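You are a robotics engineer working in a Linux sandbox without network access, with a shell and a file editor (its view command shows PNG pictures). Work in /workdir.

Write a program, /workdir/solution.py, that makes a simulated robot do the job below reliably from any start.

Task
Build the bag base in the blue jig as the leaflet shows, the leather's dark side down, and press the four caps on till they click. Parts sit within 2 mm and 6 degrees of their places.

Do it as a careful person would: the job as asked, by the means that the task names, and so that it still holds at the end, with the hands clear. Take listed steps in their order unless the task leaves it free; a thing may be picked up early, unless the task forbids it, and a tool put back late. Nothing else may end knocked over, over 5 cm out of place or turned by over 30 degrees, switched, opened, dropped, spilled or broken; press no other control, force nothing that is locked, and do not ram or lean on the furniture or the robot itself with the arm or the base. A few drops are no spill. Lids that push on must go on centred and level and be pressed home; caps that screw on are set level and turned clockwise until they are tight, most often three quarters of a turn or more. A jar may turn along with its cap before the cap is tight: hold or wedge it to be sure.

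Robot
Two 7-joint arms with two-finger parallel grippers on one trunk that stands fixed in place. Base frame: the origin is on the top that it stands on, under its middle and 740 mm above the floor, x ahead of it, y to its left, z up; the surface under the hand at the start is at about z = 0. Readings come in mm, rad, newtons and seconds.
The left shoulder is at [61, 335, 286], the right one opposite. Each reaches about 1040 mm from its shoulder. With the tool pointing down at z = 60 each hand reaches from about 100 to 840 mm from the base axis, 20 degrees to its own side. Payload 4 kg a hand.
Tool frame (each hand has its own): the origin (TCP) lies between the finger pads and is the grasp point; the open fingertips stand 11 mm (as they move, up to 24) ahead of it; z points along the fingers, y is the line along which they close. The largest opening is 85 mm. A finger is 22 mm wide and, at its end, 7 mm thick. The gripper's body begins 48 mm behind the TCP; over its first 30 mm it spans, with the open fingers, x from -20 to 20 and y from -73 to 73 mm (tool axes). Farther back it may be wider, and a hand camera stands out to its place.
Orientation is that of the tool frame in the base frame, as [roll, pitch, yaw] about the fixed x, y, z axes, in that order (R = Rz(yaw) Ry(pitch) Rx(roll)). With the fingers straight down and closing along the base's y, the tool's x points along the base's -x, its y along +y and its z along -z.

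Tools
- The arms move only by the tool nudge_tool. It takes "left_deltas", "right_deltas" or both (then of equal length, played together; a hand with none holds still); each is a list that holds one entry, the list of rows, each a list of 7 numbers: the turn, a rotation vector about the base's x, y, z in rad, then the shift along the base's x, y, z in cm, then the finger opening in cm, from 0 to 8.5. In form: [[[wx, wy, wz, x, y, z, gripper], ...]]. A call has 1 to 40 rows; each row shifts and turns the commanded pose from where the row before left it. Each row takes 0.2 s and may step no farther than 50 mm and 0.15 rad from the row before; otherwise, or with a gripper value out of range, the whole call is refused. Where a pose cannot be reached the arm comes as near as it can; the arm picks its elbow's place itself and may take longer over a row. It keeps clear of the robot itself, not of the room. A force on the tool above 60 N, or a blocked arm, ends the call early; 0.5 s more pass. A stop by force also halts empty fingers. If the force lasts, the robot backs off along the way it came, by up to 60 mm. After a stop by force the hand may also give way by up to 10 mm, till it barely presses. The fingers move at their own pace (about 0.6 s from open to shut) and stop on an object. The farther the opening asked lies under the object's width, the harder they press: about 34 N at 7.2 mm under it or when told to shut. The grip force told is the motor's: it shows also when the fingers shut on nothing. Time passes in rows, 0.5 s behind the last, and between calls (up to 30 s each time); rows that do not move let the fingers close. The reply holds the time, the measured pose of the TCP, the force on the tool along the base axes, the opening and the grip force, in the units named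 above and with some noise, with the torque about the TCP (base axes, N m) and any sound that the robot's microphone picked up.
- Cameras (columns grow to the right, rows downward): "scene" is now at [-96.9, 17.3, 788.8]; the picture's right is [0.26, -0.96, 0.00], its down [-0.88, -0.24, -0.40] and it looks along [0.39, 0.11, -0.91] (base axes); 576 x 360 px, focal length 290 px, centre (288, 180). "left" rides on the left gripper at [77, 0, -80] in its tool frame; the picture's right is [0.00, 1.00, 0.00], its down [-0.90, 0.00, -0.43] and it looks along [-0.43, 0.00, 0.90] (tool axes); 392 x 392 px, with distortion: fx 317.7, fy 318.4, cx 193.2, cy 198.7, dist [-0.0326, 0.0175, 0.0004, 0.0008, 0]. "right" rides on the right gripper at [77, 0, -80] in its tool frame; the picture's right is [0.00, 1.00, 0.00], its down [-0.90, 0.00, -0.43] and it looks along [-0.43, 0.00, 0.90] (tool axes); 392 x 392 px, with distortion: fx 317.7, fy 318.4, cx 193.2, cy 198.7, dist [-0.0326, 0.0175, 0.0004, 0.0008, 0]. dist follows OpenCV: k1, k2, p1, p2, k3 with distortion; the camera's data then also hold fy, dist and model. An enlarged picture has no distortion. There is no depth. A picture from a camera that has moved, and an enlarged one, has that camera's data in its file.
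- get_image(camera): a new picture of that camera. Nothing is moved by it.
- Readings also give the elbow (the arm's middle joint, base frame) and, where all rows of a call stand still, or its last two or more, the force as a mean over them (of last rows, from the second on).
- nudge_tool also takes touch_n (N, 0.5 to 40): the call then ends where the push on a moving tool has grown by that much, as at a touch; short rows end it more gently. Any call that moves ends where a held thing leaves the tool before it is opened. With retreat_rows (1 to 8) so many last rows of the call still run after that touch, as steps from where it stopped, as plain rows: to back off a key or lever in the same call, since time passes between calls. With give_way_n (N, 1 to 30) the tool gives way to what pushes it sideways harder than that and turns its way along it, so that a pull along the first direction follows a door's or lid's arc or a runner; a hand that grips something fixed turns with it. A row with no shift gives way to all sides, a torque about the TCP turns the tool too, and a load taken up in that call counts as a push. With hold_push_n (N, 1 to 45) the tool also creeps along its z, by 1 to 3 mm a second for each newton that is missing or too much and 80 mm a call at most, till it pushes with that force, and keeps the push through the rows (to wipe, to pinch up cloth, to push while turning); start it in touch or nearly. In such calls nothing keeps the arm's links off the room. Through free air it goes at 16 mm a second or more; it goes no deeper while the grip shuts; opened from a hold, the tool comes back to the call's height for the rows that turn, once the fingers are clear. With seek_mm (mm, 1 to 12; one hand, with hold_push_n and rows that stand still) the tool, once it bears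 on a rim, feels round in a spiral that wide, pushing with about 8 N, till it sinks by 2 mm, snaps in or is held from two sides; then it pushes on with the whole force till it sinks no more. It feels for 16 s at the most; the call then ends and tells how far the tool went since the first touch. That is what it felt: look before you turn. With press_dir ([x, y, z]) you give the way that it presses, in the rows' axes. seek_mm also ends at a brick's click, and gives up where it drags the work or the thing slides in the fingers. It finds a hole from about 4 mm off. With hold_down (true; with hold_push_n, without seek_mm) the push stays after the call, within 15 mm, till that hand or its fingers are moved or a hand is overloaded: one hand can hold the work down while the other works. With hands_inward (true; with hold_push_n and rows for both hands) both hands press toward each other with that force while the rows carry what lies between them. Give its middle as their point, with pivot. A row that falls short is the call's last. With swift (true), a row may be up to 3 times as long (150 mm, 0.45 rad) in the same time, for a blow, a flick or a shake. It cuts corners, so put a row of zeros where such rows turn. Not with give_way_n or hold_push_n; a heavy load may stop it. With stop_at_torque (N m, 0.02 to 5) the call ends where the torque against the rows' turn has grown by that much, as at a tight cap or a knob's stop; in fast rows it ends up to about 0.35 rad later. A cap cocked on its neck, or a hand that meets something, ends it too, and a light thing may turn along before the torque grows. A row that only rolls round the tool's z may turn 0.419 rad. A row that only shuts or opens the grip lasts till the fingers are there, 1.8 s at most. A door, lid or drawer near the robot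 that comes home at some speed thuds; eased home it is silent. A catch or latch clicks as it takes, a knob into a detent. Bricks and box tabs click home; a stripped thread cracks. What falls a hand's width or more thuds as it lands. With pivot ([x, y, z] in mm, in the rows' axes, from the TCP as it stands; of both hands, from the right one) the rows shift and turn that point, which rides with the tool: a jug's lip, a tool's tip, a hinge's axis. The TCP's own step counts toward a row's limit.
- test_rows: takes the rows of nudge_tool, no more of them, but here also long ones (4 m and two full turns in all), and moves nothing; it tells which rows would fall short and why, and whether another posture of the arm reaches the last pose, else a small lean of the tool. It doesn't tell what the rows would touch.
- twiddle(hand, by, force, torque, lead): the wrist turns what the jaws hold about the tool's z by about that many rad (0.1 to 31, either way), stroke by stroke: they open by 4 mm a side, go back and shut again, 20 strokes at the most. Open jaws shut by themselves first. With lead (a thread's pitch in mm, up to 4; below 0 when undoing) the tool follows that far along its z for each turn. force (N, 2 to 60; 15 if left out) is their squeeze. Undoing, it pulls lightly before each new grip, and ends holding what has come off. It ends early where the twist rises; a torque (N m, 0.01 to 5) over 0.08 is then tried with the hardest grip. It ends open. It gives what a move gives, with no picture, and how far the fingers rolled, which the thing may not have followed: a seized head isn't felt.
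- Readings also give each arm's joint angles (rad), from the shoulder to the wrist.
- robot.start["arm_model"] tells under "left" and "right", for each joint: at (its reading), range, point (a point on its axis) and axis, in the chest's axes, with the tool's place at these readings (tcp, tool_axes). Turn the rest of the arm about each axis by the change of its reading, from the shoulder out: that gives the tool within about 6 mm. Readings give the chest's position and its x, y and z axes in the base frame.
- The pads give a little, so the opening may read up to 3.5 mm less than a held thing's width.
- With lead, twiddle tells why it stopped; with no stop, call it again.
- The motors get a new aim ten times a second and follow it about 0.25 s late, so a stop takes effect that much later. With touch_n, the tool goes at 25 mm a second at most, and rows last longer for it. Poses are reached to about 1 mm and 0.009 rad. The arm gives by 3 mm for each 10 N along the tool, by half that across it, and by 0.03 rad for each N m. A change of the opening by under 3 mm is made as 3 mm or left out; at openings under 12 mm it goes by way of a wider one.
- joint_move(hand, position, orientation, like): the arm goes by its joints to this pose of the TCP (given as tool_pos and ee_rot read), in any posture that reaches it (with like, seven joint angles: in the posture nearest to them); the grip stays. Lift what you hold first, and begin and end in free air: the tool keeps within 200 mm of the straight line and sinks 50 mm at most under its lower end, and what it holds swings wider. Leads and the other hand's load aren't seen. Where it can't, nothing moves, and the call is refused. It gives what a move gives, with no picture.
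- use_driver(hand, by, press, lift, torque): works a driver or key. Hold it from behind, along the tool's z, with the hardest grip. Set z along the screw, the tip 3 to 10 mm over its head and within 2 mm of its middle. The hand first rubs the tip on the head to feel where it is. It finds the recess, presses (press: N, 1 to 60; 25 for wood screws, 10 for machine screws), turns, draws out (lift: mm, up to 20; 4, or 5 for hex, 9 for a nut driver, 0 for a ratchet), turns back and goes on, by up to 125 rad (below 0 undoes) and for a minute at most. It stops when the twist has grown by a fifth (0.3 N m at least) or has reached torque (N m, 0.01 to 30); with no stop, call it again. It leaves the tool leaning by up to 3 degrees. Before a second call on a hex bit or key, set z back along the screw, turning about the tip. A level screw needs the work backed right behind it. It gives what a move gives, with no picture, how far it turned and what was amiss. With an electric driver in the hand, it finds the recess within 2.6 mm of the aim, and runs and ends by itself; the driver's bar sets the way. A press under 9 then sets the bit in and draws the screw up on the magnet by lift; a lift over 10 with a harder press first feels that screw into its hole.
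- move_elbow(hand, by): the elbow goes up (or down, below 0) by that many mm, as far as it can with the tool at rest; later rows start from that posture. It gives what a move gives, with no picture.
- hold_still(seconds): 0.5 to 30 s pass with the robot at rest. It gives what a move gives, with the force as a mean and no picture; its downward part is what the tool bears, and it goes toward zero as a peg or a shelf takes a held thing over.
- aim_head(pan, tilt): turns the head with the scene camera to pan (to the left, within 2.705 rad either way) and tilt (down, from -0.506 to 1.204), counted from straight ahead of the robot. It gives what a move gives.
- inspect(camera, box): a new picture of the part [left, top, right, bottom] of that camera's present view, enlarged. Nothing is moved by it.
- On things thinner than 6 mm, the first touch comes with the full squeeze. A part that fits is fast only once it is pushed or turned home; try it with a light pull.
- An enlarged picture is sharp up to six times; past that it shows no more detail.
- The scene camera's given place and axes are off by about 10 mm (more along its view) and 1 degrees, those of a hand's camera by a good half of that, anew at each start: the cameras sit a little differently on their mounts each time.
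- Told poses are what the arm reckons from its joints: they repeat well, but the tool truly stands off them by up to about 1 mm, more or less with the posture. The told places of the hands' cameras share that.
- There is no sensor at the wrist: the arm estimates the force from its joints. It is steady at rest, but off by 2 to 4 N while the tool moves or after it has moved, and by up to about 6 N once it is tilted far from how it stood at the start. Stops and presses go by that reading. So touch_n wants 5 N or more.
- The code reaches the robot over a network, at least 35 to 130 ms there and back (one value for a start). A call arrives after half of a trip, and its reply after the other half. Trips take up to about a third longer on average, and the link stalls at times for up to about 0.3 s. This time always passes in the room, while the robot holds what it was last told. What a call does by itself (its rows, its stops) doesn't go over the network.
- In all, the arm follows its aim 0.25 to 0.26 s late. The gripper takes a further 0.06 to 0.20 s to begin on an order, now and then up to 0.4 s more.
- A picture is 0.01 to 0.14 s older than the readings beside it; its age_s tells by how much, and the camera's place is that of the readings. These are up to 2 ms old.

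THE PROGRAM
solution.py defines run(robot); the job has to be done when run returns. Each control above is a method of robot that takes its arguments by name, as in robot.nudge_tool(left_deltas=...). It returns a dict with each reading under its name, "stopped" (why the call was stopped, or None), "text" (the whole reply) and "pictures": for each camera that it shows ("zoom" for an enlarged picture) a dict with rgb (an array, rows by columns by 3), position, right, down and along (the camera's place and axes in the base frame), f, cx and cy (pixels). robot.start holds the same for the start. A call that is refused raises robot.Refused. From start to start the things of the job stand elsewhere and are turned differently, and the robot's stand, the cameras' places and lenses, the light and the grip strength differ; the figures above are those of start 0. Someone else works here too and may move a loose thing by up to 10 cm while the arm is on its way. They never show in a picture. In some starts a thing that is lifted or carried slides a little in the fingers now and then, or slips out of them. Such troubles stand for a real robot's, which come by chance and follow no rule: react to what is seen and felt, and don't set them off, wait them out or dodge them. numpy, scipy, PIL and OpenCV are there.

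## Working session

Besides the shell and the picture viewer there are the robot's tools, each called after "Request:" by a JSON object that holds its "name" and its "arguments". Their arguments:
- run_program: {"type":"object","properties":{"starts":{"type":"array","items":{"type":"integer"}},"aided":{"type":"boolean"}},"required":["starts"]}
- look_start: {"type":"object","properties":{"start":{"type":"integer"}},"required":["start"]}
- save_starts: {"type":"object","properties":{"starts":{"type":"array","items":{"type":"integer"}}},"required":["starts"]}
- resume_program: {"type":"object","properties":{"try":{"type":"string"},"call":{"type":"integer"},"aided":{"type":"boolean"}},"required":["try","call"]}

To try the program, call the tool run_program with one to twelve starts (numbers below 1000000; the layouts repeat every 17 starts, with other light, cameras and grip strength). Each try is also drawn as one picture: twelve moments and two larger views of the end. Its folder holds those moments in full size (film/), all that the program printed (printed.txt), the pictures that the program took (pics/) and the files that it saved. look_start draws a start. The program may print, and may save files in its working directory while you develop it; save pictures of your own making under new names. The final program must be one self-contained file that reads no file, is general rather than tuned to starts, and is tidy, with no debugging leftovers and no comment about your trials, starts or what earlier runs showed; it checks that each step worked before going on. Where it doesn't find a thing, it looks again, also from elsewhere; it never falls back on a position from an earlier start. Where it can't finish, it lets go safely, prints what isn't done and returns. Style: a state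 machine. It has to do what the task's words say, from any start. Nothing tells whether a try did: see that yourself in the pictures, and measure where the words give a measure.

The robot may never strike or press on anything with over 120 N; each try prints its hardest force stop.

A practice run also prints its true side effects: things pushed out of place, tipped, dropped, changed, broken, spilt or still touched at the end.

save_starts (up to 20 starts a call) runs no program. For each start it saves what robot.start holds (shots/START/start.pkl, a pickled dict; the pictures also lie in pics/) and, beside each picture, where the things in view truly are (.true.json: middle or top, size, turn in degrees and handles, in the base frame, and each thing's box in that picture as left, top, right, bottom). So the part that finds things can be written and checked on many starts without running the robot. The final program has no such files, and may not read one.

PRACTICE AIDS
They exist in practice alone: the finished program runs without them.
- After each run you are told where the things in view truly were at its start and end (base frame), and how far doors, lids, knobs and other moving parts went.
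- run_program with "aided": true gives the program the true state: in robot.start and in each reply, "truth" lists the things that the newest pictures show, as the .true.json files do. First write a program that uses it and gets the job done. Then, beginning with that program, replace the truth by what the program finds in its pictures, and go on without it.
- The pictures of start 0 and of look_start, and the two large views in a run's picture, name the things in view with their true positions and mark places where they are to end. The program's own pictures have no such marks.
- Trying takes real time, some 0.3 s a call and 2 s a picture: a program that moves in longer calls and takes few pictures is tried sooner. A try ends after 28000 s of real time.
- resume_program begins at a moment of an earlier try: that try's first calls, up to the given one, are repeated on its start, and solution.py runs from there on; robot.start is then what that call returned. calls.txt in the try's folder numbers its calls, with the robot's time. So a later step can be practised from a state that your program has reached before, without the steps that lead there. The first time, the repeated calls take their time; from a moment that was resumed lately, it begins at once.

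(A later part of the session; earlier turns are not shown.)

```bash
cd /workdir && cat src/30_arm.py; cat mk.sh lv.sh dbg.py dev.py
```

```text
# ---------------------------------------------------------------- robot

class Camera:
    """Takes enlarged pictures of chosen places."""

    def __init__(self, robot, name):
        self.robot = robot
        self.name = name
        self.lens = robot.start["pictures"][name]
        self.error = np.zeros(6)
        self.wood = np.array(WOOD)

    def picture(self, told, points=None):
        """A picture of these points (or of the whole view) by the camera at its told place."""
        view = Picture(self.lens, told, self.error)
        low, high = np.zeros(2), view.size.astype(float)
        if points is not None:
            pixels = view.project(np.reshape(points, (-1, 3)))
            span = np.clip(np.max(np.ptp(pixels, axis=0) / view.size), 1 / 6, 1) * view.size
            low = np.clip((pixels.min(0) + pixels.max(0) - span) / 2, 0, view.size - span)
            high = low + span
        reply = self.robot.inspect(camera=self.name, box=[int(round(v)) for v in (*low, *high)])
        return Picture(reply["pictures"]["zoom"], told, self.error, self.wood)


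class Arm:
    """One arm with its gripper and camera. Heights are over the table as this arm feels it."""

    def __init__(self, robot, name):
        self.robot = robot
        self.name = name
        self.side = 1 if name == "left" else -1
        self.camera = Camera(robot, name)
        self.reply = robot.start
        self.gap = 85.0
        self.table = 0.0
        self.heard = ""
        self.calibrated = False
        self.parked = self.has_parked = False
        self.shoulder = np.array(robot.start["arm_model"][name]["point"][1]) + robot.start["chest position"]
        self.aim = hand_pose(self.frame, 0.0)
        self.mount = self.frame.inverse().times(told_camera(self.camera.lens))

    # -- readings

    def reading(self, key):
        return self.reply[f"{self.name}_{key}"]

    @property
    def frame(self):
        axes = Rotation.from_euler("xyz", self.reading("ee_rot")).as_matrix()
        return Frame(np.array(self.reading("tool_pos")) + FINGERTIP * axes[:, 2] - UP * self.table, axes)

    @property
    def pose(self):
        return hand_pose(self.frame, self.aim[3])

    @property
    def opening(self):
        return self.reading("finger_gap")

    @property
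    def lens_place(self):
        """The camera's true place in the hand."""
        return self.mount.moved(self.camera.error)

    def rest(self):
        self.reply = self.robot.hold_still(seconds=0.5)

    def look(self, points=None):
        """A picture whose camera is placed by the hand's own reading, so that both agree."""
        self.rest()
        return self.camera.picture(self.frame.times(self.mount), points)

    # -- reach

    def bearing(self, point):
        return float(np.arctan2(point[1] - self.shoulder[1], point[0] - self.shoulder[0]))

    def wound(self, point, yaw):
        """The same yaw, in the turn that the wrist's last joint can take at this point."""
        middle = self.bearing(point) + self.side * np.pi
        return middle + wrap(yaw - middle)

    def comfort(self, target):
        """How far (mm) the arm stays from the ends of its reach, and the hand from the robot's own posts."""
        spine = hand_frame(target).outer(HAND_SPINE)
        distance = np.linalg.norm(spine[-1] - self.shoulder)
        posts = (((0, 0), 75.0), (self.shoulder[:2], 115.0), (self.shoulder[:2] * [1, -1], 130.0))
        room = min(np.linalg.norm(spine[:, :2] - post, axis=1).min() - radius for post, radius in posts)
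        return min(distance - WRIST_REACH[0], WRIST_REACH[1] - distance, room)

    def reaches(self, *path):
        rows = self.rows(path, step=150.0, turn=0.6)
        text = self.robot.test_rows(**{f"{self.name}_deltas": [rows]})["text"]
        return "fall short" not in text

    # -- moves

    def rows(self, path, step, turn=0.13):
        poses = [self.aim]
        for target in path:
            start = poses[-1]
            swing = np.abs(target[3:] - start[3:])
            length = np.linalg.norm(target[:3] - start[:3]) + FINGERTIP * swing[1:].sum()
            count = int(max(np.ceil(length / step), np.ceil(np.linalg.norm(swing) / turn), len(poses) == 1))
            poses += [start + (target - start) * (k + 1) / count for k in range(count)]
        frames = [hand_frame(p).moved([0, 0, -FINGERTIP, 0, 0, 0]) for p in poses]
        return [[*Rotation.from_matrix(b.R @ a.R.T).as_rotvec().tolist(), *((b.p - a.p) / 10).tolist(), self.gap / 10]
                for a, b in zip(frames, frames[1:])]

    def still(self, count):
        return [[0, 0, 0, 0, 0, 0, self.gap / 10]] * count

    def play(self, rows, **options):
        self.parked = False
        self.reply = self.robot.nudge_tool(**{f"{self.name}_deltas": [rows]}, **options)
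        self.heard += str(self.reply.get("heard", ""))
        return self.reply["stopped"]

    def move(self, *path, step=30.0):
        """Go through free air along these poses."""
        for _ in range(2):
            rows = self.rows(path, step)
            stopped = None
            while rows and not stopped:
                stopped = self.play(rows[:40])
                rows = rows[40:]
            self.aim = path[-1].copy()
            miss = self.pose - self.aim
            if not stopped and np.linalg.norm(miss[:3]) < 2.5 and np.abs(miss[3:]).max() < 0.025:
                return
            self.aim = self.pose
            if stopped:
                raise Setback(f"the {self.name} arm was stopped: {stopped}")
            path = path[-1:]
        raise Setback(f"the {self.name} arm fell short")

    def lower(self, z, force=7.0, step=2.5):
        """Go straight down to this height, or to a touch. Tells whether it touched."""
        target = pose(at_height(self.aim, z), *self.aim[3:])
        rows = self.rows([target], step)
        stopped = None
        while rows and not stopped:
            stopped = self.play(rows[:40], touch_n=force)
            rows = rows[40:]
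        self.aim[2] = self.pose[2] if stopped else z
        if stopped and "as much as was asked" not in stopped:
            self.aim = self.pose
            raise Setback(f"the {self.name} arm was stopped: {stopped}")
        return bool(stopped)

    def push(self, force):
        """Press straight down with this force. Tells whether something clicked."""
        self.heard = ""
        self.lower(self.aim[2] - force * 0.8, force, step=1.0)
        return "snap" in self.heard or "click" in self.heard

    def feel_way_in(self):
        """With the held part on a rim, feel round for the hole. Tells whether it is in."""
        stopped = self.play(self.still(5), hold_push_n=10.0, seek_mm=4.0)
        self.aim = self.pose
        return bool(stopped) and "it sank" in stopped

    def settle(self, target, tolerance=0.3):
        """Come down on a pose again and again, correcting the aim, till the reading agrees."""
        offset = np.zeros(6)
        for attempt in range(7):
            self.move(raised(target + offset, 3) + [0, 0, 0, 0.03 * (attempt > 0), 0, 0], target + offset, step=12.0)
            miss = self.pose - target
            if np.hypot(miss[0], miss[1]) < tolerance + 0.03 * attempt and abs(miss[3]) < 0.004:
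                return
            offset -= miss * (1.0 if attempt == 0 else 0.6)

    def grip(self, gap):
        self.gap = float(gap)
        self.play(self.still(3))

    def rise(self, z, step=20.0):
        """Go straight up to this height, if lower."""
        if self.aim[2] < z:
            self.move(pose(at_height(self.aim, z), *self.aim[3:]), step=step)

    def route(self, target):
        """The way to a pose: up to the travelling height, across, and down. It turns where there is room."""
        distance, turn = level_distance(self.aim, target), np.abs(target[3:] - self.aim[3:]).max()
        if distance < 20 and turn < 0.6 and self.aim[2] > 55:
            return [pose(at_height(target, max(self.aim[2], target[2])), *target[3:]), target]
        start, end = (pose(at_height(p, max(p[2], TRAVEL_HEIGHT)), *p[3:]) for p in (self.aim, target))
        if distance < 120 and turn < 0.6:
            return [start, end, target]
        between = [pose((ROOMY, np.clip(p[1], -ROOMY, ROOMY), p[2]), *p[3:]) for p in (start, end) if p[0] < ROOMY - 20]
        return [start, *between, end, target]

    def travel(self, target):
        self.move(*self.route(target))

    def view(self, point, yaw, distance):
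        """The upright pose from which the camera has this point in the middle of its picture."""
        yaw = self.wound(point, yaw)
        lens = hand_frame(pose(np.zeros(3), yaw)).times(self.lens_place)
        return pose(point - lens.outer([0, 0, distance]), yaw)

    def come_out(self):
        if self.parked:
            self.move(pose(GATES[self.name], self.side * np.pi / 2), step=45.0)

    def park(self):
        """Stand high at the arm's own side with the elbow up, clear of the other arm and of the view."""
        if self.parked:
            return
        home = pose(PARKS[self.name], self.side * np.pi / 2)
        way = [*self.route(pose(GATES[self.name], home[3])), home]
        if self.has_parked and self.reaches(*way):
            self.move(*way, step=45.0)
        else:
            with suppress(Setback):
                self.rise(OVERVIEW_HEIGHT)
        tcp = hand_frame(home).moved([0, 0, -FINGERTIP, 0, 0, 0])
        bearing = self.side * self.bearing(home)
        like = [-bearing, 0.2, 0.0, 1.2, 0.0, 1.7, np.pi / 2 + bearing]
        self.reply = self.robot.joint_move(hand=self.name, position=(tcp.p + UP * self.table).tolist(), like=like,
                                           orientation=Rotation.from_matrix(tcp.R).as_euler("xyz").tolist())
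        self.aim = home
        self.parked = self.has_parked = True


#!/bin/bash
cd /workdir
if [ "$1" = clean ]; then cat src/*.py > solution.py; else cat src/*.py dbg.py > solution.py; fi
python -m py_compile solution.py && (python -m pyflakes solution.py 2>/dev/null | head)
#!/bin/bash
# lv.sh run from_call to_call
awk -v a=$2 -v b=${3:-99999} '{n=substr($1,2)+0} n>=a&&n<=b' runs/$1/log.txt | grep -v "choose\|fit_brass\|match_in\|pattern_frame\|find_slab" | sed 's/np\.//g;s/False_\?/F/g;s/True_\?/T/g;s/  */ /g;s/ yaw 0.00 tilt 0.0//;s/\[[TF], [TF], [TF], [TF]\]//g' | cut -c1-${W:-150}


# ---- debugging
import time as _time, traceback as _tb
np.set_printoptions(precision=2,suppress=True,linewidth=220)
_log=open('log.txt','w'); _N=[0,None]
def _P(*a): print(f'[{_N[0]}]',*a,file=_log,flush=True)
def _s(x):
    if isinstance(x,Frame): return f'F({x.p} yaw {np.degrees(x.yaw):.2f} tilt {np.degrees(x.tilt):.1f})'
    if isinstance(x,float): return f'{x:.2f}'
    if isinstance(x,(tuple,list)): return '('+', '.join(_s(v) for v in x[:6])+')'
    if isinstance(x,(Picture,Outline,Arm,Builder)): return ''
    return str(x)
_depth=[0]
def _wrapf(name):
    f=globals()[name]
    def g(*a,**k):
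        _depth[0]+=1
        try: r=f(*a,**k)
        finally: _depth[0]-=1
        if _depth[0]==0 or name in('fit_brass','match_in_space'): _P('   ',name,*[v for v in a if isinstance(v,str)],'->',_s(r))
        return r
    globals()[name]=g
for _n in ('fit','locate','locate_circle','find_slab','fit_brass','match_in_space','measure_foot','measure_cap','pattern_frame','calibrate_camera'): _wrapf(_n)
def _wrapm(cls,name,after):
    f=getattr(cls,name)
    def g(self,*a,**k):
        n=_N[0]; r=f(self,*a,**k); _P('  ',name,*after(self,a,r,_N[0]-n)); return r
    g.__name__=name; setattr(cls,name,g)
_wrapm(Arm,'lower',lambda s,a,r,n:(_s(a[0]),r,s.pose,s.reading('wrist_force'),s.opening))
_wrapm(Arm,'settle',lambda s,a,r,n:(n,a[0],(s.pose-a[0])*[1,1,1,1000,1000,1000]))
_wrapm(Arm,'grip',lambda s,a,r,n:(a,s.opening,s.reading('gripper_force')))
_wrapm(Builder,'insert',lambda s,a,r,n:(a[0],_s(r),s.held.frame.p,'part',s.part.p))
_wrapm(Builder,'choose',lambda s,a,r,n:(n,s.arm.name,r[-1]))
import pickle as _pk
_pic=Camera.picture
def _picture(self,told,points=None):
    p=_pic(self,told,points); reply=_N[1]
    _pk.dump(((p.rgb.astype(np.uint8),told.p,told.R,p.focal,p.middle),self.error,self.wood),open(f'p{_N[0]:04d}.pkl','wb'))
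    if self.name!='scene' and _N[0]<0:
        t=told_camera(reply['pictures']['zoom']); _P('      told-hand',t.p-told.p,1000*Rotation.from_matrix(t.R@told.R.T).as_rotvec())
    return p
Camera.picture=_picture
def _state(name):
    f=getattr(Builder,name)
    def g(self,*a):
        _P('==',name,self.arm.name,self.arm.reply['t'],sum(self.feet),self.layers,sum(self.caps),_s(self.held.frame) if self.held else '')
        try: r=f(self,*a)
        except Exception as e:
            _P('!!',type(e).__name__,e)
            if not isinstance(e,Setback): _P(_tb.format_exc())
            raise
        if name=='survey': _P({k:[f.p[:2].round().tolist() for f in v[:6]] for k,v in self.sightings.items()},len(self.bare))
        return r
    g.__name__=name; setattr(Builder,name,g)
for _n in [n for n in 'find_jig survey calibrate inspect seek grasp fit_foot fit_panel fit_cap press set_down recover finish sweep give_up flatten'.split() if hasattr(Builder,n)]: _state(_n)
class _Robot:
    def __init__(s,r): s._r=r; s.start=r.start; s.Refused=r.Refused; s.truth={}
    def __getattr__(s,n):
        def g(**k):
            _N[0]+=1; r=_N[1]=getattr(s._r,n)(**k)
            if r.get('stopped') and 'as much as was asked' not in r['stopped']: _P('   STOP',r['stopped'])
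            for l in r['text'].split('\n'):
                if any(w in l.lower() for w in('sound','click','thud','heard')): _P('   HEARD',l[:200], [x for x in r if x not in s.start])
            T=[(t['name'].split()[-1] if 'panel' not in t['name'] else t['name'].split()[1],*t['centre'],t['yaw'],t['tilt']) for t in r.get('truth',[]) if any(w in t['name'] for w in('foot','cap','panel','jig'))]
            new=[t for t in T if t not in s.truth]
            if new and r.get('pictures'): _P('      truth',' '.join('%s(%g,%g,%g y%g t%g)'%t for t in new)); s.truth.update({t:1 for t in new})
            return r
        return g
_run=run
MOST_SETBACKS=12; MOST_SETBACKS_A_PART=6
def run(robot): _run(_Robot(robot))
import glob, json, pickle, numpy as np, cv2
from PIL import Image
np.set_printoptions(precision=2,suppress=True,linewidth=200)
exec(''.join(open(f).read() for f in sorted(glob.glob('/workdir/src/[0-3]*.py'))))
def mk(t,error=np.zeros(6),wood=np.ones(3)):
    rgb,p,R,f,m=t
    return Picture(dict(rgb=rgb,f=f[0],fy=f[1],cx=m[0]+.5,cy=m[1]+.5),Frame(p,R),error,wood)
def load(f,error=np.zeros(6),wood=np.ones(3)):
    d=json.load(open(f.replace('.png','.json'))); d['rgb']=np.array(Image.open(f).convert('RGB')); return Picture(d,told_camera(d),error,wood)
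def save(f,im): Image.fromarray(np.clip(im,0,255).astype(np.uint8)).save(f)

def pics(run):
    out={}
    for f in sorted(glob.glob(f'/workdir/runs/{run}/p*.pkl')):
        t,e,w=pickle.load(open(f,'rb')); out[int(f.split('/p')[-1][:-4])]=mk(t,e,w)
    return out
def show(ims,cols=5,sc=1.0,f='/tmp/a.png'):
    out=[]
    for k,im in (ims.items() if isinstance(ims,dict) else enumerate(ims)):
        im=im.rgb if isinstance(im,Picture) else im
        im=cv2.resize(np.clip(im,0,255).astype(np.uint8),None,fx=sc,fy=sc,interpolation=cv2.INTER_AREA); cv2.putText(im,str(k),(2,12),0,.45,(255,255,0)); out.append(im)
    h=max(i.shape[0] for i in out); w=max(i.shape[1] for i in out); W=np.zeros((h*((len(out)+cols-1)//cols),w*cols,3),np.uint8)
    for k,i in enumerate(out): W[k//cols*h:k//cols*h+i.shape[0],k%cols*w:k%cols*w+i.shape[1]]=i
    save(f,W)
def draw(pic,frame,outline,col=(255,0,0),im=None):
    im=np.ascontiguousarray(np.clip(pic.rgb,0,255).astype(np.uint8)) if im is None else im
    for x,y in pic.project(frame.outer(outline.points)): cv2.circle(im,(int(round(x)),int(round(y))),1,col,-1)
    return im
```

```bash
cd /workdir && sed -n 1,340p src/40_build.py
```

```text
# ---------------------------------------------------------------- the job

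OPENINGS = {"foot": 14.0, "cap": 24.0, "panel": 68.0}  # on the way down to a part, and to let it go
WIDTHS = {"foot": 2 * PIN_RADIUS, "cap": 2 * CAP_RADIUS, "panel": PANEL_SIZE[1]}
SQUEEZES = {"foot": 0.0, "cap": 0.0, "panel": 50.0}
UNDERSIDES = {"foot": HEAD_HEIGHT, "cap": CAP_HEIGHT, **PANELS}  # below the origin of a part's frame
AIM_SHIFTS = ((0, 0), (0, 0), (1.2, 0), (-1.2, 0), (0, 1.2), (0, -1.2))  # for the first try and after each miss
UPRIGHT = 0.2  # a foot or cap that is tilted more is first stood up


def shape_of(kind):
    return "panel" if kind in PANELS else kind


@dataclass
class Held:
    kind: str
    frame: Frame  # the part in the hand
    misses: int = 0
    setbacks: int = 0

    @property
    def lean(self):
        """The hand's lean at which the part is upright."""
        return float(np.arctan2(self.frame.R[0, 2], -self.frame.R[2, 2]))

    def carried_to(self, point, yaw):
        """The hand's pose, at this yaw, that brings the part upright to this point."""
        return hand_pose(Frame.level(point, yaw).times(self.frame.inverse()), yaw)


class Builder:
    """The state machine. Each state is a method that gives the next one, or raises a Setback."""

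    def __init__(self, robot):
        self.robot = robot
        self.arms = [Arm(robot, "left"), Arm(robot, "right")]
        self.arm = self.arms[0]  # the one at work
        self.scene = Camera(robot, "scene")
        self.jig = None  # the middle of its top, x along it
        self.sightings = {}  # kind: rough frames of the loose ones, likeliest first
        self.visited = []  # (kind, point) of the sightings that have been followed up
        self.homes = {}  # kind of panel: its place on the rack
        self.stands = []  # boxes round the rails and the pegs
        self.bare = []  # points of the board where nothing lies
        self.feet = [False] * 4
        self.layers = 0
        self.caps = [False] * 4
        self.held = None
        self.setbacks = 0
        self.stuck = 0  # setbacks since a part was last fitted
        self.chance = np.random.default_rng(0)

    def run(self):
        state = self.survey
        while state is not None:
            try:
                state = state()
            except (Setback, self.robot.Refused, ValueError, cv2.error) as setback:
                print(f"Setback: {setback}")
                self.setbacks += 1
                self.stuck += 1
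                hopeful = self.setbacks < MOST_SETBACKS and self.stuck < MOST_SETBACKS_A_PART
                state = self.recover if hopeful else self.give_up

    @property
    def wanted(self):
        """The kind of part that the leaflet asks for next."""
        if not all(self.feet):
            return "foot"
        return list(PANELS)[self.layers] if self.layers < len(PANELS) else "cap"

    @property
    def fitting(self):
        """The state that fits the held part."""
        return {"foot": self.fit_foot, "panel": self.fit_panel, "cap": self.fit_cap}[shape_of(self.held.kind)]

    # -- what is known of the table

    def places(self, z):
        """The four pockets' axes, at this height."""
        return Frame.level(at_height(self.jig.p, z), self.jig.yaw).outer(PATTERN)

    def take_jig(self, frame):
        """Note the jig's new place, keeping its pockets' numbers."""
        self.jig = Frame.level(at_height(frame.p, JIG_TOP), self.jig.yaw + wrap(frame.yaw - self.jig.yaw, np.pi))

    def loose_panels(self):
        return [panel for kind in list(PANELS)[self.layers:] for panel in self.sightings.get(kind, [])]

    def boxes(self, but_near=None):
        """What the hand has to keep clear of."""
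        boxes = [(Frame.level(at_height(foot.p, 33.0)), 9.0) for foot in self.sightings["foot"]]
        boxes += [(Frame.level(pin), 4.0) for pin, filled in zip(self.places(PIN_TOP + 3), self.feet) if filled]
        boxes += [(panel, PANEL_SIZE / 2) for panel in self.loose_panels()] + self.stands
        boxes += [(self.jig.moved([0, 0, -4, 0, 0, 0]), JIG_SIZE / 2), (self.jig, JIG_SIZE / 2 - 9)]
        if self.layers:
            boxes.append((self.jig.moved([0, 0, STACK_TOPS[self.layers] - JIG_TOP, 0, 0, 0]), PANEL_SIZE / 2))
        return [box for box in boxes if but_near is None or level_distance(box[0].p, but_near) > 14]

    def ranked(self, kind, spots):
        """Frames at the spots (score, point), one for each; those that were followed up before come later."""
        def promise(spot):
            return spot[0] - 0.4 * sum(was == kind and level_distance(spot[1], point) < 12 for was, point in self.visited)

        frames = []
        for _, point in sorted(spots, key=promise, reverse=True):
            if all(level_distance(point, other.p) > 12 for other in frames):
                frames.append(Frame.level(point))
        return frames

    def note_loose_parts(self, views, half):
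        """From views (picture, its middle) of the table, note where the parts lie that are not on the jig."""
        pictures = [picture for picture, _ in views]
        for kind in list(PANELS)[self.layers:]:
            panel = find_slab(pictures, kind, (*WORK_MIDDLE, 24.0), WORK_HALF)
            self.sightings[kind] = [panel] if panel else []
        covered = [(self.jig, JIG_SIZE / 2 - 5)]
        for kind, slabs in (("foot", covered), ("cap", covered + [(p, PANEL_SIZE / 2 + 14) for p in self.loose_panels()])):
            spots = [spot for picture, middle in views for spot in find_small(picture, kind, middle, half)]
            self.sightings[kind] = self.ranked(kind, [
                (score, point) for score, point in spots
                if clearance(point[None], slabs) > 0 and np.all(np.abs(point[:2] - WORK_MIDDLE) < WORK_HALF)])

    # -- choosing poses

    def use(self, arm):
        for other in self.arms:
            if other is not arm:
                other.park()
        self.arm = arm
        arm.come_out()

    def strain(self, arm, path):
        """How ill a path suits an arm. Setbacks add chance, so that another way gets tried."""
        comfort = min(arm.comfort(target) for target in path)
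        twist = max(abs(target[3] - arm.bearing(target) - arm.side * np.pi) for target in path)
        return (max(0.0, 15 - comfort) / 10 + 10 * max(0.0, twist - 2.7) + 0.1 * abs(path[0][3] - arm.aim[3])
                + 1.0 * (arm is not self.arm) + self.chance.uniform(0, np.clip(self.stuck - 1, 0, 4)))

    def choose(self, options):
        """Takes the cheapest of the options (cost, arm, path) that is in reach; gives its path."""
        ranked = sorted(options, key=lambda option: option[0] + self.strain(*option[1:]))
        for batch in (ranked[:15], ranked[15:90]):
            for arm in dict.fromkeys(option[1] for option in batch):
                self.use(arm)
                for _, _, path in [option for option in batch if option[1] is arm]:
                    if arm.reaches(*arm.route(path[0]), *path[1:]):
                        return path
        raise Setback("no way to reach it")

    def jig_yaws(self, across):
        """The two yaws of the hand with its camera along the jig or across it, each with a cost."""
        usual = 0.0 if across else self.arm.side * np.pi / 2
        nearest = usual + wrap(self.jig.yaw + across * np.pi / 2 - usual, np.pi)
        return [(cost, self.arm.wound(self.jig.p, nearest + turn)) for cost, turn in ((0.0, 0.0), (5.0, np.pi))]

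    def small_grasps(self, arm, kind, part):
        """Ways (cost, pose) to take a foot by its pin, or a cap by its sides."""
        slant = np.sin(part.tilt)
        if kind == "foot":
            tips = part.outer([0, 0, 3.0 + 9.5 * slant]) - UP * 5 * slant ** 2
        else:
            tips = part.outer([0, 0, -CAP_HEIGHT / 2])
            tips[2] -= (CAP_RADIUS - 2.5) * slant + (CAP_HEIGHT / 2 - 1.2) * abs(np.cos(part.tilt))
        all_round = np.arange(12) * np.pi / 6
        if part.tilt < UPRIGHT:
            leans = (0.0, 0.2, -0.2, 0.4, -0.4) if kind == "foot" else (0.0, 0.2, -0.2)
            ways = [(12 * lean ** 2, yaw, lean) for yaw in all_round for lean in leans]
        elif slant < UPRIGHT:
            ways = [(0.0, yaw, -0.3) for yaw in all_round]
        else:
            along = np.arctan2(-part.R[1, 2], -part.R[0, 2])
            ways = [(5 * abs(turn) + 3 * abs(lean + 0.05), along + turn, lean)
                    for turn in (0.0, 0.2, -0.2, 0.4, -0.4) for lean in (0.0, -0.2, 0.2)]
        points, boxes = hand_points(OPENINGS[kind]), self.boxes(but_near=part.p)
        grasps = [(cost, pose(tips + UP * 8 * abs(lean), arm.wound(tips, yaw), lean)) for cost, yaw, lean in ways]
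        return [(cost + max(0.0, 6 - clearance(hand_frame(grasp).outer(points), boxes)), grasp) for cost, grasp in grasps]

    def panel_grasps(self, arm, kind, part):
        """Ways (cost, pose) to take a panel across its width."""
        points, boxes = hand_points(OPENINGS["panel"]), self.boxes()
        ways = []
        for offset, turn, lean in product((0.0, 28.0, -28.0, 73.0, -73.0), (0.0, np.pi), (0.0, 0.2, -0.2)):
            tips = part.outer([offset, 0, -PANELS[kind] - 2.5 - finger_rise(WIDTHS["panel"])])
            hand = Frame(tips, part.R @ Rotation.from_euler("ZY", [turn, lean]).as_matrix() @ DOWN)
            grasp = hand_pose(hand, arm.wound(tips, part.yaw + turn))
            cost = abs(offset) / 50 + 5 * abs(lean) + 0.3 * abs(grasp[3] - arm.side * np.pi / 2)
            ways.append((cost + 0.3 * max(0.0, -clearance(hand.outer(points), boxes)), grasp))
        return ways

    def landings(self):
        """Ways (cost, pose) to put the held part down: a panel on the rack, others upright on the bare board."""
        arm, held = self.arm, self.held
        if held.kind in PANELS:
            home = self.homes[held.kind]
            return [(0.0, held.carried_to(home.p, arm.wound(home.p, home.yaw + turn))) for turn in (0.0, np.pi)]
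        lean = np.clip(held.lean, -0.4, 1.05)
        points, boxes = hand_points(OPENINGS["cap"]), self.boxes()
        ways = []
        for spot, yaw in product(self.bare, np.arange(4) * np.pi / 2):
            down = pose(np.zeros(3), arm.wound(spot, yaw), lean)
            down[:3] = spot + UP * UNDERSIDES[held.kind] - hand_frame(down).outer(held.frame.p)
            room = min(clearance(hand_frame(raised(down, 6)).outer(points), boxes), clearance(spot[None], boxes) - 20)
            if hand_frame(down).outer(HAND_SPINE[-1])[0] < WORK_MIDDLE[0] + 80:
                ways.append((max(0.0, 15 - room) + level_distance(spot, self.jig.p) / 100, down))
        return ways

    # -- steps that the states share

    def grips(self, kind):
        return -2.5 < self.arm.opening - WIDTHS[shape_of(kind)] < 1.5

    @property
    def part(self):
        """The held part's frame."""
        return self.arm.frame.times(self.held.frame)

    def look_from_above(self, point, half):
        """A picture of this point on the jig from straight above it, and the yaw to work there with."""
        arm, lean = self.arm, self.held.lean if self.held else 0.0
        options = []
        for (cost, across), turn in product(self.jig_yaws(True), (0.0, 0.4, -0.4)):
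            work = pose(point + UP * 5, across + turn, lean)
            lens = hand_frame(pose(np.zeros(3), *work[3:])).times(arm.lens_place)
            view = pose(at_height(point - lens.p - 8 * heading(work[3]), TRAVEL_HEIGHT), *work[3:])
            options.append((cost + 5 * abs(turn), arm, [view, work]))
        view, _ = self.choose(options)
        arm.travel(view)
        return arm.look(around(point, half)), view[3]

    def hover(self, mouth, yaw, height):
        """The pose with the held part's underside this high over the point where it is to go in."""
        shift = np.array([*AIM_SHIFTS[self.held.misses], height + UNDERSIDES[self.held.kind]])
        return self.held.carried_to(mouth + shift, yaw)

    def insert(self, mouth, yaw, height, depth):
        """Lower the held part from this height over the mouth till it touches. Gives how deep it then is."""
        self.arm.settle(self.hover(mouth, yaw, height))
        if not self.arm.lower(self.arm.aim[2] - height - depth - 6, step=1.5):
            raise Setback(f"nothing was felt under the {self.held.kind}")
        return mouth[2] - self.part.p[2] + UNDERSIDES[self.held.kind]

    def missed(self):
        """The state after the held part did not go in."""
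        print(f"The {self.held.kind} did not go in.")
        self.arm.rise(TRAVEL_HEIGHT, step=8.0)
        self.held.misses += 1
        if self.held.misses < len(AIM_SHIFTS):
            return self.fitting
        raise Setback(f"the {self.held.kind} keeps missing its place")

    def let_go(self, gap):
        self.arm.move(raised(self.arm.aim, 0.5))
        self.arm.grip(gap)
        self.held = None
        self.arm.rise(TRAVEL_HEIGHT, step=12.0)

    # -- states: looking

    def survey(self):
        """Park both arms and look over the table with the scene camera."""
        for arm in self.arms[::-1]:
            arm.park()
        self.robot.aim_head(pan=0.0, tilt=1.2)
        told = told_camera(self.robot.get_image(camera="scene")["pictures"]["scene"])
        tiles = [np.array([x, y, 14.0]) for x in (130.0, 390.0) for y in (-370.0, -30.0, 310.0)]
        pictures = [self.scene.picture(told, around(tile, [150, 190, 0])) for tile in tiles]
        jig = find_slab(pictures, "jig", (*WORK_MIDDLE, 24.0), WORK_HALF)
        if jig is None:
            raise Setback("the jig is not in sight")
        if self.jig is None:
            self.jig = jig
            self.scene.wood = learn_wood(pictures, jig)
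            for picture in pictures:
                picture.wood = self.scene.wood
        self.take_jig(jig)
        self.note_loose_parts(list(zip(pictures, tiles)), (170.0, 230.0))
        if not any(arm.calibrated for arm in self.arms):
            self.stands = [(panel.moved([along, 0, -3, 0, 0, 0]), (6.0, 44.0))
                           for panel in self.loose_panels() for along in (RAIL_OFFSET, -RAIL_OFFSET)]
            self.stands += [(Frame.level(at_height(cap.p, 24.0)), 9.0) for cap in self.sightings["cap"][:4]]
        wood, points = likeness_plan(pictures, "board", (*WORK_MIDDLE, BOARD_TOP), WORK_HALF, 0.5)
        room = cv2.distanceTransform(np.uint8(cv2.blur(wood, (3, 3)) > 0.4), cv2.DIST_L2, 3) * 2
        self.bare = list(points[::10, ::10][room[::10, ::10] > 35])
        return self.inspect if all(arm.calibrated for arm in self.arms) else self.calibrate

    def calibrate(self):
        """Find how a hand's camera truly sits, from the empty pockets, and feel the jig's height."""
        arm = next(arm for arm in self.arms[::-1] if not arm.calibrated)
        self.use(arm)
        arm.camera.wood = self.scene.wood
        along = self.jig_yaws(False)[0][1]
        arm.gap = 85.0
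        arm.travel(arm.view(self.jig.p, along, 270.0))
        jig, seen_before = find_slab([arm.look()], "jig", at_height(self.jig.p, 24.0), 180.0), self.jig
        if jig is None or level_distance(jig.p, seen_before.p) > 40:
            raise Setback("the jig is not where it was seen")
        self.take_jig(jig)
        arm.gap = 0.0
        arm.travel(pose(self.jig.p + UP * 8, along))
        if not arm.lower(JIG_TOP - 7, step=1.0) or abs(arm.pose[2] - JIG_TOP) > 3:
            raise Setback("the jig's top is not where it should be")
        arm.table += arm.pose[2] - JIG_TOP
        arm.aim = arm.pose
        arm.rise(JIG_TOP + 15)
        arm.gap = 85.0
        sights, error = [], np.zeros(6)
        for turn, shift in ((0.0, 50.0), (0.0, -50.0), (1.0, 0.0), (-np.pi / 2, -50.0), (-np.pi / 2, 50.0), (-0.8, 0.0)):
            view = arm.view(self.jig.outer([0, shift, 0]), along + arm.side * turn, 195.0)
            if not arm.reaches(*arm.route(view)):
                continue
            arm.travel(view)
            picture = arm.look(self.jig.outer(PATTERN * [1.35, 2.7, 1]))
            picture.camera = picture.told.moved(error)
            for k, place in enumerate(self.places(JIG_TOP)):
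                pocket, support = locate_circle(picture, place, POCKET, 13)
                if support > 0.6:
                    sights.append((picture, k, picture.project(pocket.p)))
            if len(sights) < 3:
                raise Setback("the pockets are not seen")
            error, self.jig, scatter = calibrate_camera(sights, self.jig, error)
        if len(sights) < 14 or scatter > 0.8:
            raise Setback("the views of the pockets do not agree")
        arm.camera.error = error
        arm.camera.wood = learn_wood([arm.look()], self.jig)
        arm.calibrated = True
        if all(arm.calibrated for arm in self.arms):
            return self.inspect
        self.correct_scene(self.jig.p - seen_before.p)
        return self.calibrate

    def correct_scene(self, shift):
        """Bring the scene camera, and what it has shown, in line with the hands."""
        told = told_camera(self.robot.get_image(camera="scene")["pictures"]["scene"])
        self.scene.error = np.append(shift @ told.R, np.zeros(3))
        for frame in [*sum(self.sightings.values(), []), *(top for top, _ in self.stands)]:
            frame.p = frame.p + shift
        self.bare = [point + shift for point in self.bare]
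```

```bash
cd /workdir && sed -n 340,660p src/40_build.py
```

```text
    def sweep(self):
        """Look over the table from nearer, with the hands' cameras."""
        views = []
        for y, x in product((400.0, 200.0, 0.0, -200.0, -400.0), (130.0, 340.0)):
            tile = np.array([x, y, 14.0])
            ways = [(arm, arm.view(tile, yaw, 300.0)) for arm in self.arms for yaw in np.arange(4) * np.pi / 2]
            with suppress(Setback):
                view, = self.choose([(0.0, arm, [view]) for arm, view in ways if view[0] < 350])
                self.arm.gap = 85.0
                self.arm.travel(view)
                views.append((self.arm.look(), tile))
        if views:
            self.note_loose_parts(views, 135.0)
        return self.seek

    def inspect(self):
        """Look at the jig from close by and note what is properly in it, and what strays on it."""
        arm = self.arm
        view, = self.choose([(cost + 3 * abs(turn), arm, [arm.view(self.jig.p, yaw + turn, 200.0)])
                             for cost, yaw in self.jig_yaws(True) for turn in (0.0, 0.4, -0.4)])
        arm.gap = 85.0
        arm.travel(view)
        picture = arm.look(self.jig.outer(PATTERN * [1.8, 4, 1]))
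        jig = find_slab([picture], "jig", at_height(self.jig.p, 24.0), 150.0)
        if jig is None or level_distance(jig.p, self.jig.p) > 20:
            raise Setback("the jig is not where it was seen")
        self.take_jig(jig)

        def share(kind, point, half):
            return likeness(picture, picture.plan(Frame.level(point, self.jig.yaw), half, 1)[0], kind).mean()

        if not any(self.caps):
            self.check_panels(picture, [share(kind, self.jig.p + UP * 8, (50, 15)) for kind in ("jig", *PANELS)])
        if self.layers == 0:
            self.feet = [filled and share("foot", head, 5) > 0.4 and locate(picture, Frame.level(head), HEAD, 5)[1] > 0.5
                         for filled, head in zip(self.feet, self.places(HEAD_TOP))]
        if self.wanted == "cap":
            for k, crown in enumerate(self.places(STACK_TOPS[-1] + CAP_HEIGHT + 1)):
                if share("lining", crown, 4) > 0.3:
                    self.caps[k] = False
                elif not self.caps[k] and self.stuck % 3 != 2:
                    return partial(self.press, k)
            if all(self.caps):
                return self.finish
        if self.wanted not in PANELS:
            self.note_strays(picture)
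        return self.seek if self.sightings[self.wanted] and self.stuck % 4 != 3 else self.sweep

    def check_panels(self, picture, shares):
        """Count the panels that lie flat over the pins; the colours' shares tell which is uppermost."""
        self.layers = top = int(np.argmax(shares))
        if top == 0:
            return
        flat = Frame.level(at_height(self.jig.p, STACK_TOPS[top]), self.jig.yaw)
        panel, _ = locate(picture, flat, PANEL, 7, "xyw")
        panel, support = fit([picture], panel, PANEL, "xyzvw")
        if all(self.feet) and support > 0.5 and np.all(np.abs(panel.outer(PATTERN) - flat.outer(PATTERN)) < (5, 5, 3)):
            self.take_jig(panel)
        else:
            self.layers = top - 1
            kind = list(PANELS)[top - 1]
            self.sightings[kind] = [find_slab([picture], kind, flat.p + UP * 5, 150.0) or flat]

    def note_strays(self, picture):
        """Add the wanted feet or caps that lie loose on the jig to the sightings."""
        kind, z = self.wanted, STACK_TOPS[self.layers] + 3
        fitted = [place for place, filled in zip(self.places(z), self.feet) if filled]
        spots = [(score, point) for score, point in find_small(picture, kind, at_height(self.jig.p, z), 130.0)
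                 if np.all(np.abs(self.jig.inner(point)[:2]) < JIG_SIZE / 2 - (3, 10))
                 and all(level_distance(point, place) > 11 for place in fitted)]
        strays = self.ranked(kind, [spot for spot in spots if spot[0] > 0.6])
        self.sightings[kind] = strays + self.sightings[kind] if self.stuck % 2 == 0 or self.stuck == 1 else self.sightings[kind] + strays

    # -- states: fetching

    def seek(self):
        """Look closely at the next part."""
        kind = self.wanted
        if not self.sightings[kind]:
            raise Setback(f"no {kind} is in sight")
        rough = self.sightings[kind].pop(0)
        self.visited.append((kind, rough.p))
        part = self.measure_panel(kind, rough) if kind in PANELS else self.measure_small(kind, rough)
        return partial(self.grasp, kind, part)

    def measure_small(self, kind, rough):
        options = []
        for arm in self.arms:
            arm.gap = 40.0
            for cost, grasp in self.small_grasps(arm, kind, rough):
                back = rough.p + UP * 80 + 60 * min(1 + grasp[4], 1) * heading(grasp[3])
                options.append((cost, arm, [pose(back, *grasp[3:]), pose(rough.p + UP * 48, *grasp[3:]), grasp]))
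        first, second, _ = self.choose(options)
        arm = self.arm
        arm.travel(first)
        pictures = [arm.look(around(rough.p, 32))]
        spots = find_small(pictures[0], kind, rough.p, 60.0)
        if not spots:
            raise Setback(f"the {kind} is not where it was seen")
        near = max(spots, key=lambda spot: spot[0] - level_distance(spot[1], rough.p) / 30)[1]
        arm.travel(pose(near + UP * 48, *second[3:]))
        pictures.append(arm.look(around(near, 24)))
        part = measure_foot(pictures, near) if kind == "foot" else measure_cap(pictures, near)
        if part is None:
            raise Setback(f"the {kind} could not be measured")
        return part

    def measure_panel(self, kind, rough):
        options = []
        for arm in self.arms:
            arm.gap = 85.0
            for (cost, grasp), shift in product(self.panel_grasps(arm, kind, rough), (0.0, 35.0)):
                options.append((cost + shift / 100, arm, [arm.view(rough.p + [shift, 0, 0], grasp[3], 215.0), grasp]))
        view, _ = self.choose(options)
        self.arm.travel(view)
        picture = self.arm.look()
        slab = find_slab([picture], kind, rough.p, 150.0)
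        if slab is None:
            raise Setback(f"the {kind} is not where it was seen")
        part, _ = fit([picture], slab, PANEL, "xyzw", widths=(5.0, 2.5, 1.5))
        part, support = fit([picture], part, PANEL, "xyzuvw")
        if support < 0.5:
            raise Setback(f"the {kind} could not be measured")
        self.homes.setdefault(kind, part)
        return Frame.level(part.p, part.yaw) if part.tilt < 0.03 else part

    def grasp(self, kind, part):
        """Take the measured part and lift it."""
        shape = shape_of(kind)
        ways = self.panel_grasps if kind in PANELS else self.small_grasps
        height = 17.0 if kind == "foot" else 10.0
        self.arm.gap = OPENINGS[shape]
        above, grasp = self.choose([(cost + 4 * (arm is not self.arm), arm, [raised(grasp, height), grasp])
                                    for arm in self.arms for cost, grasp in ways(arm, kind, part)])
        arm = self.arm
        arm.gap = OPENINGS[shape]
        arm.travel(above)
        arm.settle(above, 0.5)
        if arm.lower(arm.aim[2] - height):
            if arm.pose[2] > grasp[2] + 2.5:
                raise Setback(f"the fingers met something beside the {kind}")
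            arm.move(raised(arm.aim, 0.8))
        arm.grip(SQUEEZES[shape])
        if not self.grips(kind):
            raise Setback(f"the fingers missed the {kind}")
        self.held = Held(kind, arm.frame.inverse().times(part))
        self.held.frame = Frame(self.held.frame.p * [1, 0, 1], DOWN @ Rotation.from_euler("y", -self.held.lean).as_matrix())
        arm.move(raised(arm.aim, 12.0), step=6.0)
        return self.set_down if part.tilt > UPRIGHT and kind not in PANELS else self.fitting

    def set_down(self):
        """Put the held part down, to be taken anew."""
        arm, kind = self.arm, self.held.kind
        start, above, down = self.choose([
            (cost, arm, [pose(at_height(down, TRAVEL_HEIGHT), down[3]), raised(down, 50), down])
            for cost, down in self.landings()])
        arm.travel(start)
        arm.move(above, raised(down, 16))
        if not arm.lower(down[2] - 14, step=1.5):
            raise Setback(f"nothing was felt under the {kind}")
        self.sightings[kind].insert(0, Frame.level(at_height(self.part.p, 24.0 if kind in PANELS else 14.0), down[3]))
        self.let_go(max(OPENINGS[shape_of(kind)], 28.0))
        arm.move(start)
        return self.inspect if kind in PANELS else self.seek

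    # -- states: fitting

    def fit_foot(self):
        """Stand the held foot in the next empty pocket."""
        arm, k = self.arm, self.feet.index(False)
        place = self.places(JIG_TOP)[k]
        picture, yaw = self.look_from_above(place, 20)
        pocket, support = locate_circle(picture, place, POCKET, 10)
        if support < 0.6:
            raise Setback("the pocket is not where it was seen")
        arm.travel(self.hover(pocket.p, yaw, 9))
        short = JIG_TOP - POCKET_FLOOR - self.insert(pocket.p, yaw, 6, JIG_TOP - POCKET_FLOOR)
        if short > 1.5 and not arm.feel_way_in():
            return self.missed()
        self.let_go(OPENINGS["foot"])
        self.feet[k], self.stuck = True, 0
        return self.inspect

    def fit_panel(self):
        """Lay the held panel over the four pins."""
        arm, held, top = self.arm, self.held, STACK_TOPS[self.layers]
        ends = self.places(top).reshape(2, 2, 3).mean(axis=1)
        aside = self.jig.R[:, 1] * 86 * np.sign(self.jig.R[0, 1] * (WORK_MIDDLE[0] - self.jig.p[0]))
        *views, work = self.choose([
            (cost, arm, [*(pose(end + aside + UP * 80, yaw, held.lean) for end in ends),
                         held.carried_to(at_height(self.jig.p, PIN_TOP), yaw)]) for cost, yaw in self.jig_yaws(False)])
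        pictures = []
        for end, view in zip(ends, views):
            arm.travel(view)
            pictures.append(arm.look(around(end, 36)))
        if self.layers == 0:
            found = [locate(pictures[k // 2], Frame.level(place), HEAD, 7) for k, place in enumerate(self.places(top))]
            heads = np.array([head.p for head, _ in found])
            stack = pattern_frame(heads)
            support = min(support for _, support in found) * (np.abs(stack.outer(PATTERN) - heads).max() < 1.5)
        else:
            stack = match(pictures[0], Frame.level(at_height(self.jig.p, top), self.jig.yaw), PANEL, 7)
            stack, support = fit(pictures, stack, PANEL, "xyw", widths=(2.5, 1.2, 0.6))
        if support < 0.5:
            raise Setback("the pins are not where they were seen")
        self.take_jig(stack)
        mouth, yaw = at_height(stack.p, PIN_TOP), work[3] + wrap(stack.yaw - work[3], np.pi)
        arm.travel(self.hover(mouth, yaw, 16))
        local = held.frame.outer(PANEL.points)
        unhidden = PANEL.only((local[:, 0] > 16) | (np.abs(local[:, 1]) < 20))
        picture = arm.look()
        panel, support = fit([picture], self.part, unhidden, "xzv", widths=(3.0, 1.5, 0.7, 0.6))
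        if support < 0.4:
            raise Setback("the panel is not in the hand as it was taken")
        held.frame = arm.frame.inverse().times(panel)
        if self.insert(mouth, yaw, 3, PIN_TOP - top) < 3.5:
            return self.missed()
        self.let_go(OPENINGS["panel"])
        self.stuck = 0
        return self.inspect

    def fit_cap(self):
        """Set the held cap on the next bare pin and press it."""
        arm, k = self.arm, self.caps.index(False)
        place = self.places(PIN_TOP)[k]
        picture, yaw = self.look_from_above(place, 10)
        tip, support = locate(picture, Frame.level(place), PIN_TIP, 6)
        if support < 0.6:
            raise Setback("the pin is not where it was seen")
        arm.travel(self.hover(tip.p, yaw, 10))
        picture = arm.look(around(self.part.p, 14))
        cap, support = max((fit([picture], self.part.moved([0, 0, slide, 0, 0, 0]), CROWN, "z") for slide in (0, -2, -4)),
                           key=lambda found: found[1])
        if support < 0.45:
            raise Setback("the cap is not in the hand as it was taken")
        self.held.frame = arm.frame.inverse().times(cap)
        if self.insert(tip.p, yaw, 3, PIN_TOP - STACK_TOPS[-1]) < 1.8:
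            return self.missed()
        self.caps[k] = arm.push(25.0)
        self.let_go(OPENINGS["cap"])
        self.stuck = 0
        return self.inspect

    def press(self, k):
        """Press the cap that sits on this pin home with the closed fingertips."""
        arm, home = self.arm, STACK_TOPS[-1] + CAP_HEIGHT + CAP_DOME
        place = self.places(home)[k]
        picture, yaw = self.look_from_above(place, 16)
        crown, support = locate_circle(picture, place, CROWN, 8)
        if support > 0.5 and level_distance(crown.p, place) < 4:
            arm.gap = 0.0
            arm.travel(pose(crown.p + UP * 10, yaw))
            if arm.lower(home - 4, step=1.5) and arm.pose[2] < home + 3.5:
                self.caps[k] = arm.push(40.0) or arm.pose[2] < home + 1.5
            arm.rise(TRAVEL_HEIGHT)
        if self.caps[k]:
            return self.inspect
        self.sightings["cap"].insert(0, Frame.level(at_height(crown.p, PIN_TOP)))
        return self.seek

    # -- states: after a setback, and the end

    def recover(self):
        """Get clear, and choose how to go on."""
        arm = self.arm
        arm.rest()
        if self.held and not self.grips(self.held.kind):
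            self.held = None
        if not arm.parked:
            if not self.held and arm.gap < arm.opening + 2:
                arm.grip(min(arm.opening + 10, 85.0))
            with suppress(Setback):
                arm.rise(TRAVEL_HEIGHT, step=8.0)
        if not self.held:
            return self.survey
        self.held.setbacks += 1
        troubled = self.held.setbacks > 2 or self.held.misses >= len(AIM_SHIFTS) or abs(self.held.lean) > 0.6
        return self.set_down if troubled else self.find_jig

    def find_jig(self):
        """With a part in the hand, look for the jig again from higher up."""
        arm, pictures = self.arm, []
        for x in (WORK_MIDDLE[0] + 40, WORK_MIDDLE[0] - 80):
            arm.travel(arm.view(np.array([x, self.jig.p[1], JIG_TOP]), arm.side * np.pi / 2, 300.0))
            pictures.append(arm.look())
        jig = find_slab(pictures, "jig", at_height(self.jig.p, 24.0), 250.0)
        if jig is None:
            raise Setback("the jig is not in sight")
        self.take_jig(jig)
        return self.fitting

    def finish(self):
        for arm in self.arms:
            arm.park()
        print("The bag base is built, and its four caps are pressed home.")

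    def give_up(self):
        """Put down what is held, get clear, and tell what is not done."""
        def lay_down():
            self.arm.lower(-5.0)
            self.let_go(85.0)

        for step in (self.set_down, lay_down):
            if self.held:
                with suppress(Setback, self.robot.Refused):
                    step()
        for arm in self.arms:
            with suppress(Setback, self.robot.Refused):
                arm.park()
        print(f"Not done: {4 - sum(self.feet)} feet, {len(PANELS) - self.layers} panels "
              f"and {4 - sum(self.caps)} caps are still to be fitted.")


def run(robot):
    Builder(robot).run()
```

```bash
cd /workdir && for s in 0 2 8 9; do echo == $s; grep -n '!!' runs/021_start$s/log.txt; tail -2 runs/021_start$s/log.txt | cut -c1-150; done
```

```text
== 0
159:[192] !! Setback the fingers met something beside the foot
183:[223] !! Setback the fingers met something beside the foot
[518]     find_slab jig -> F([219.39  51.75  24.  ] yaw 90.07 tilt 0.0)
[518] == finish right 622.5 4 3 4 
== 2
84:[93] !! Setback the foot could not be measured
111:[134] !! Setback the pocket is not where it was seen
115:[136] !! Setback the right arm was stopped: stopped in row 9 (right hand): the held thing left the tool; the commanded pose is now the measured one
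201:[284] !! Setback the right arm was stopped: stopped in row 4 (right hand): the held thing left the tool; the commanded pose is now the measured one
229:[318] !! Setback the right arm was stopped: stopped in row 9 (right hand): the held thing left the tool; the commanded pose is now the measured one
470:[630] !! Setback the pin is not where it was seen
480:[641] !! Setback the pin is not where it was seen
490:[652] !! Setback the pin is not where it was seen
495:[657] !! Setback the right arm fell short
511:[681] !! Setback the fingers missed the cap
533:[716] !! Setback the right arm was stopped: stopped in row 3 (right hand): the held thing left the tool; the commanded pose is now the measured one
[720]    lower -0.53 True [320.02 120.09  11.19   0.    -0.2   -0.  ] [-0.8, 0.7, 1.0] 0.0
[722]    grip (28.0,) 28.1 0.1
== 8
106:[146] !! Setback the left arm fell short
168:[259] !! Setback the left arm fell short
185:[302] !! Setback the left arm fell short
202:[346] !! Setback the left arm fell short
233:[433] !! Setback the left arm fell short
250:[476] !! Setback the left arm fell short
267:[521] !! Setback the left arm fell short
[521] !! Setback the left arm fell short
[521] == give_up left 639.8 3 0 0 
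== 9
149:[183] !! Setback the fingers met something beside the foot
214:[268] !! Setback the left arm was stopped: stopped in row 19 (left hand): the held thing left the tool; the commanded pose is now the measured one
341:[432] !! Setback the right arm was stopped: stopped in row 6 (right hand): the held thing left the tool; the commanded pose is now the measured one
446:[570] !! Setback the right arm was stopped: stopped in row 25 (right hand): the held thing left the tool; the commanded pose is now the measured one
[664]     find_slab jig -> F([220. -48.  24.] yaw 90.07 tilt 0.0)
[664] == finish right 860.4 4 3 4 
```

```bash
cd /workdir && W=190 ./lv.sh 021_start0 165 250
```

```text
[167] locate_circle -> (F([204.85 -22.53 28. ]), 0.98)
[171] settle 3 [204.64 -22.53 45.3 0. 0. 0. ] [-0.08 -0.06 -0.3 0.39 -0. 0.59]
[172] lower 28.62 T [204.55 -22.39 34.2 0. 0. 0. ] [-0.9, -0.3, -0.5] 4.0
[172] insert [204.85 -22.53 28. ] 5.10 [-0.22 -0. 2.3 ] part [204.77 -22.38 31.9 ]
[174] grip (14.0,) 13.9 0.0
[175] == inspect left 199.1 3 0 0 
[179] truth foot(205,-22,35 y-141 t0)
[179] locate -> (F([205.24 127.25 32. ]), 0.90)
[179] locate -> (F([234.92 128.24 32. ]), 0.90)
[179] locate -> (F([205.32 -22.4 32. ]), 0.90)
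[179] == seek left 202.5 3 0 0 
[186] measure_foot -> F([ 91.44 -68.05 -0.32] yaw -138.79 tilt 175.7)
[186] == grasp left 208.9 3 0 0 
[191] settle 3 [ 91.65 -67.87 15.35 1.57 -0.3 0. ] [-0.31 -0.09 0.31 3.8 2. 1.59]
[192] lower -1.58 T [ 91.04 -68.35 3.66 1.57 -0.3 0. ] [0.7, -1.0, -0.3] 14.9
[192] !! Setback the fingers met something beside the foot
[192] == recover left 218.9 3 0 0 
[194] grip (24.9,) 24.5 0.0
[195] == survey left 223.8 3 0 0 
[200] truth foot(91,-68,12 y125 t0)
[206] {'leather': [[348.0, 328.0]], 'stiffener': [[170.0, 322.0]], 'lining': [[260.0, 326.0]], 'foot': [[91.0, -68.0]], 'cap': [[294.0, -187.0], [293.0, -137.0], [295.0, -288.0], [295.0, -23
[206] == inspect left 230.1 3 0 0 
[211] locate -> (F([205.46 127.24 32. ]), 0.90)
[211] locate -> (F([235.19 128.27 32. ]), 0.88)
[211] locate -> (F([205.71 -22.48 32. ]), 0.90)
[211] == seek left 243.3 3 0 0 
[218] measure_foot -> F([ 92.83 -66.74 0.34] yaw -144.55 tilt 164.2)
[218] == grasp left 250.1 3 0 0 
[222] settle 2 [ 94.07 -65.86 13.2 3.76 -0.2 0. ] [ 0.44 -0.24 0.19 -2.64 -1. 1.59]
[223] lower -4.19 T [ 94.39 -66.18 2.68 3.76 -0.2 0. ] [-0.4, 1.4, 1.2] 14.9
[223] !! Setback the fingers met something beside the foot
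[223] == recover left 262.4 3 0 0 
[225] grip (24.9,) 24.8 0.1
[226] == survey left 267.3 3 0 0 
[231] truth foot(92,-68,12 y125 t0)
[237] {'leather': [[348.0, 328.0]], 'stiffener': [[170.0, 322.0]], 'lining': [[260.0, 326.0]], 'foot': [[91.0, -69.0]], 'cap': [[294.0, -187.0], [293.0, -137.0], [295.0, -288.0], [295.0, -23
[237] == inspect left 277.2 3 0 0 
[242] locate -> (F([205.52 127.21 32. ]), 0.90)
[242] locate -> (F([235.22 128.23 32. ]), 0.88)
[242] locate -> (F([205.72 -22.53 32. ]), 0.90)
[242] == seek left 289.5 3 0 0 
[249] measure_foot -> F([ 91.19 -68.36 9. ])
[249] == grasp left 301.0 3 0 0 
```

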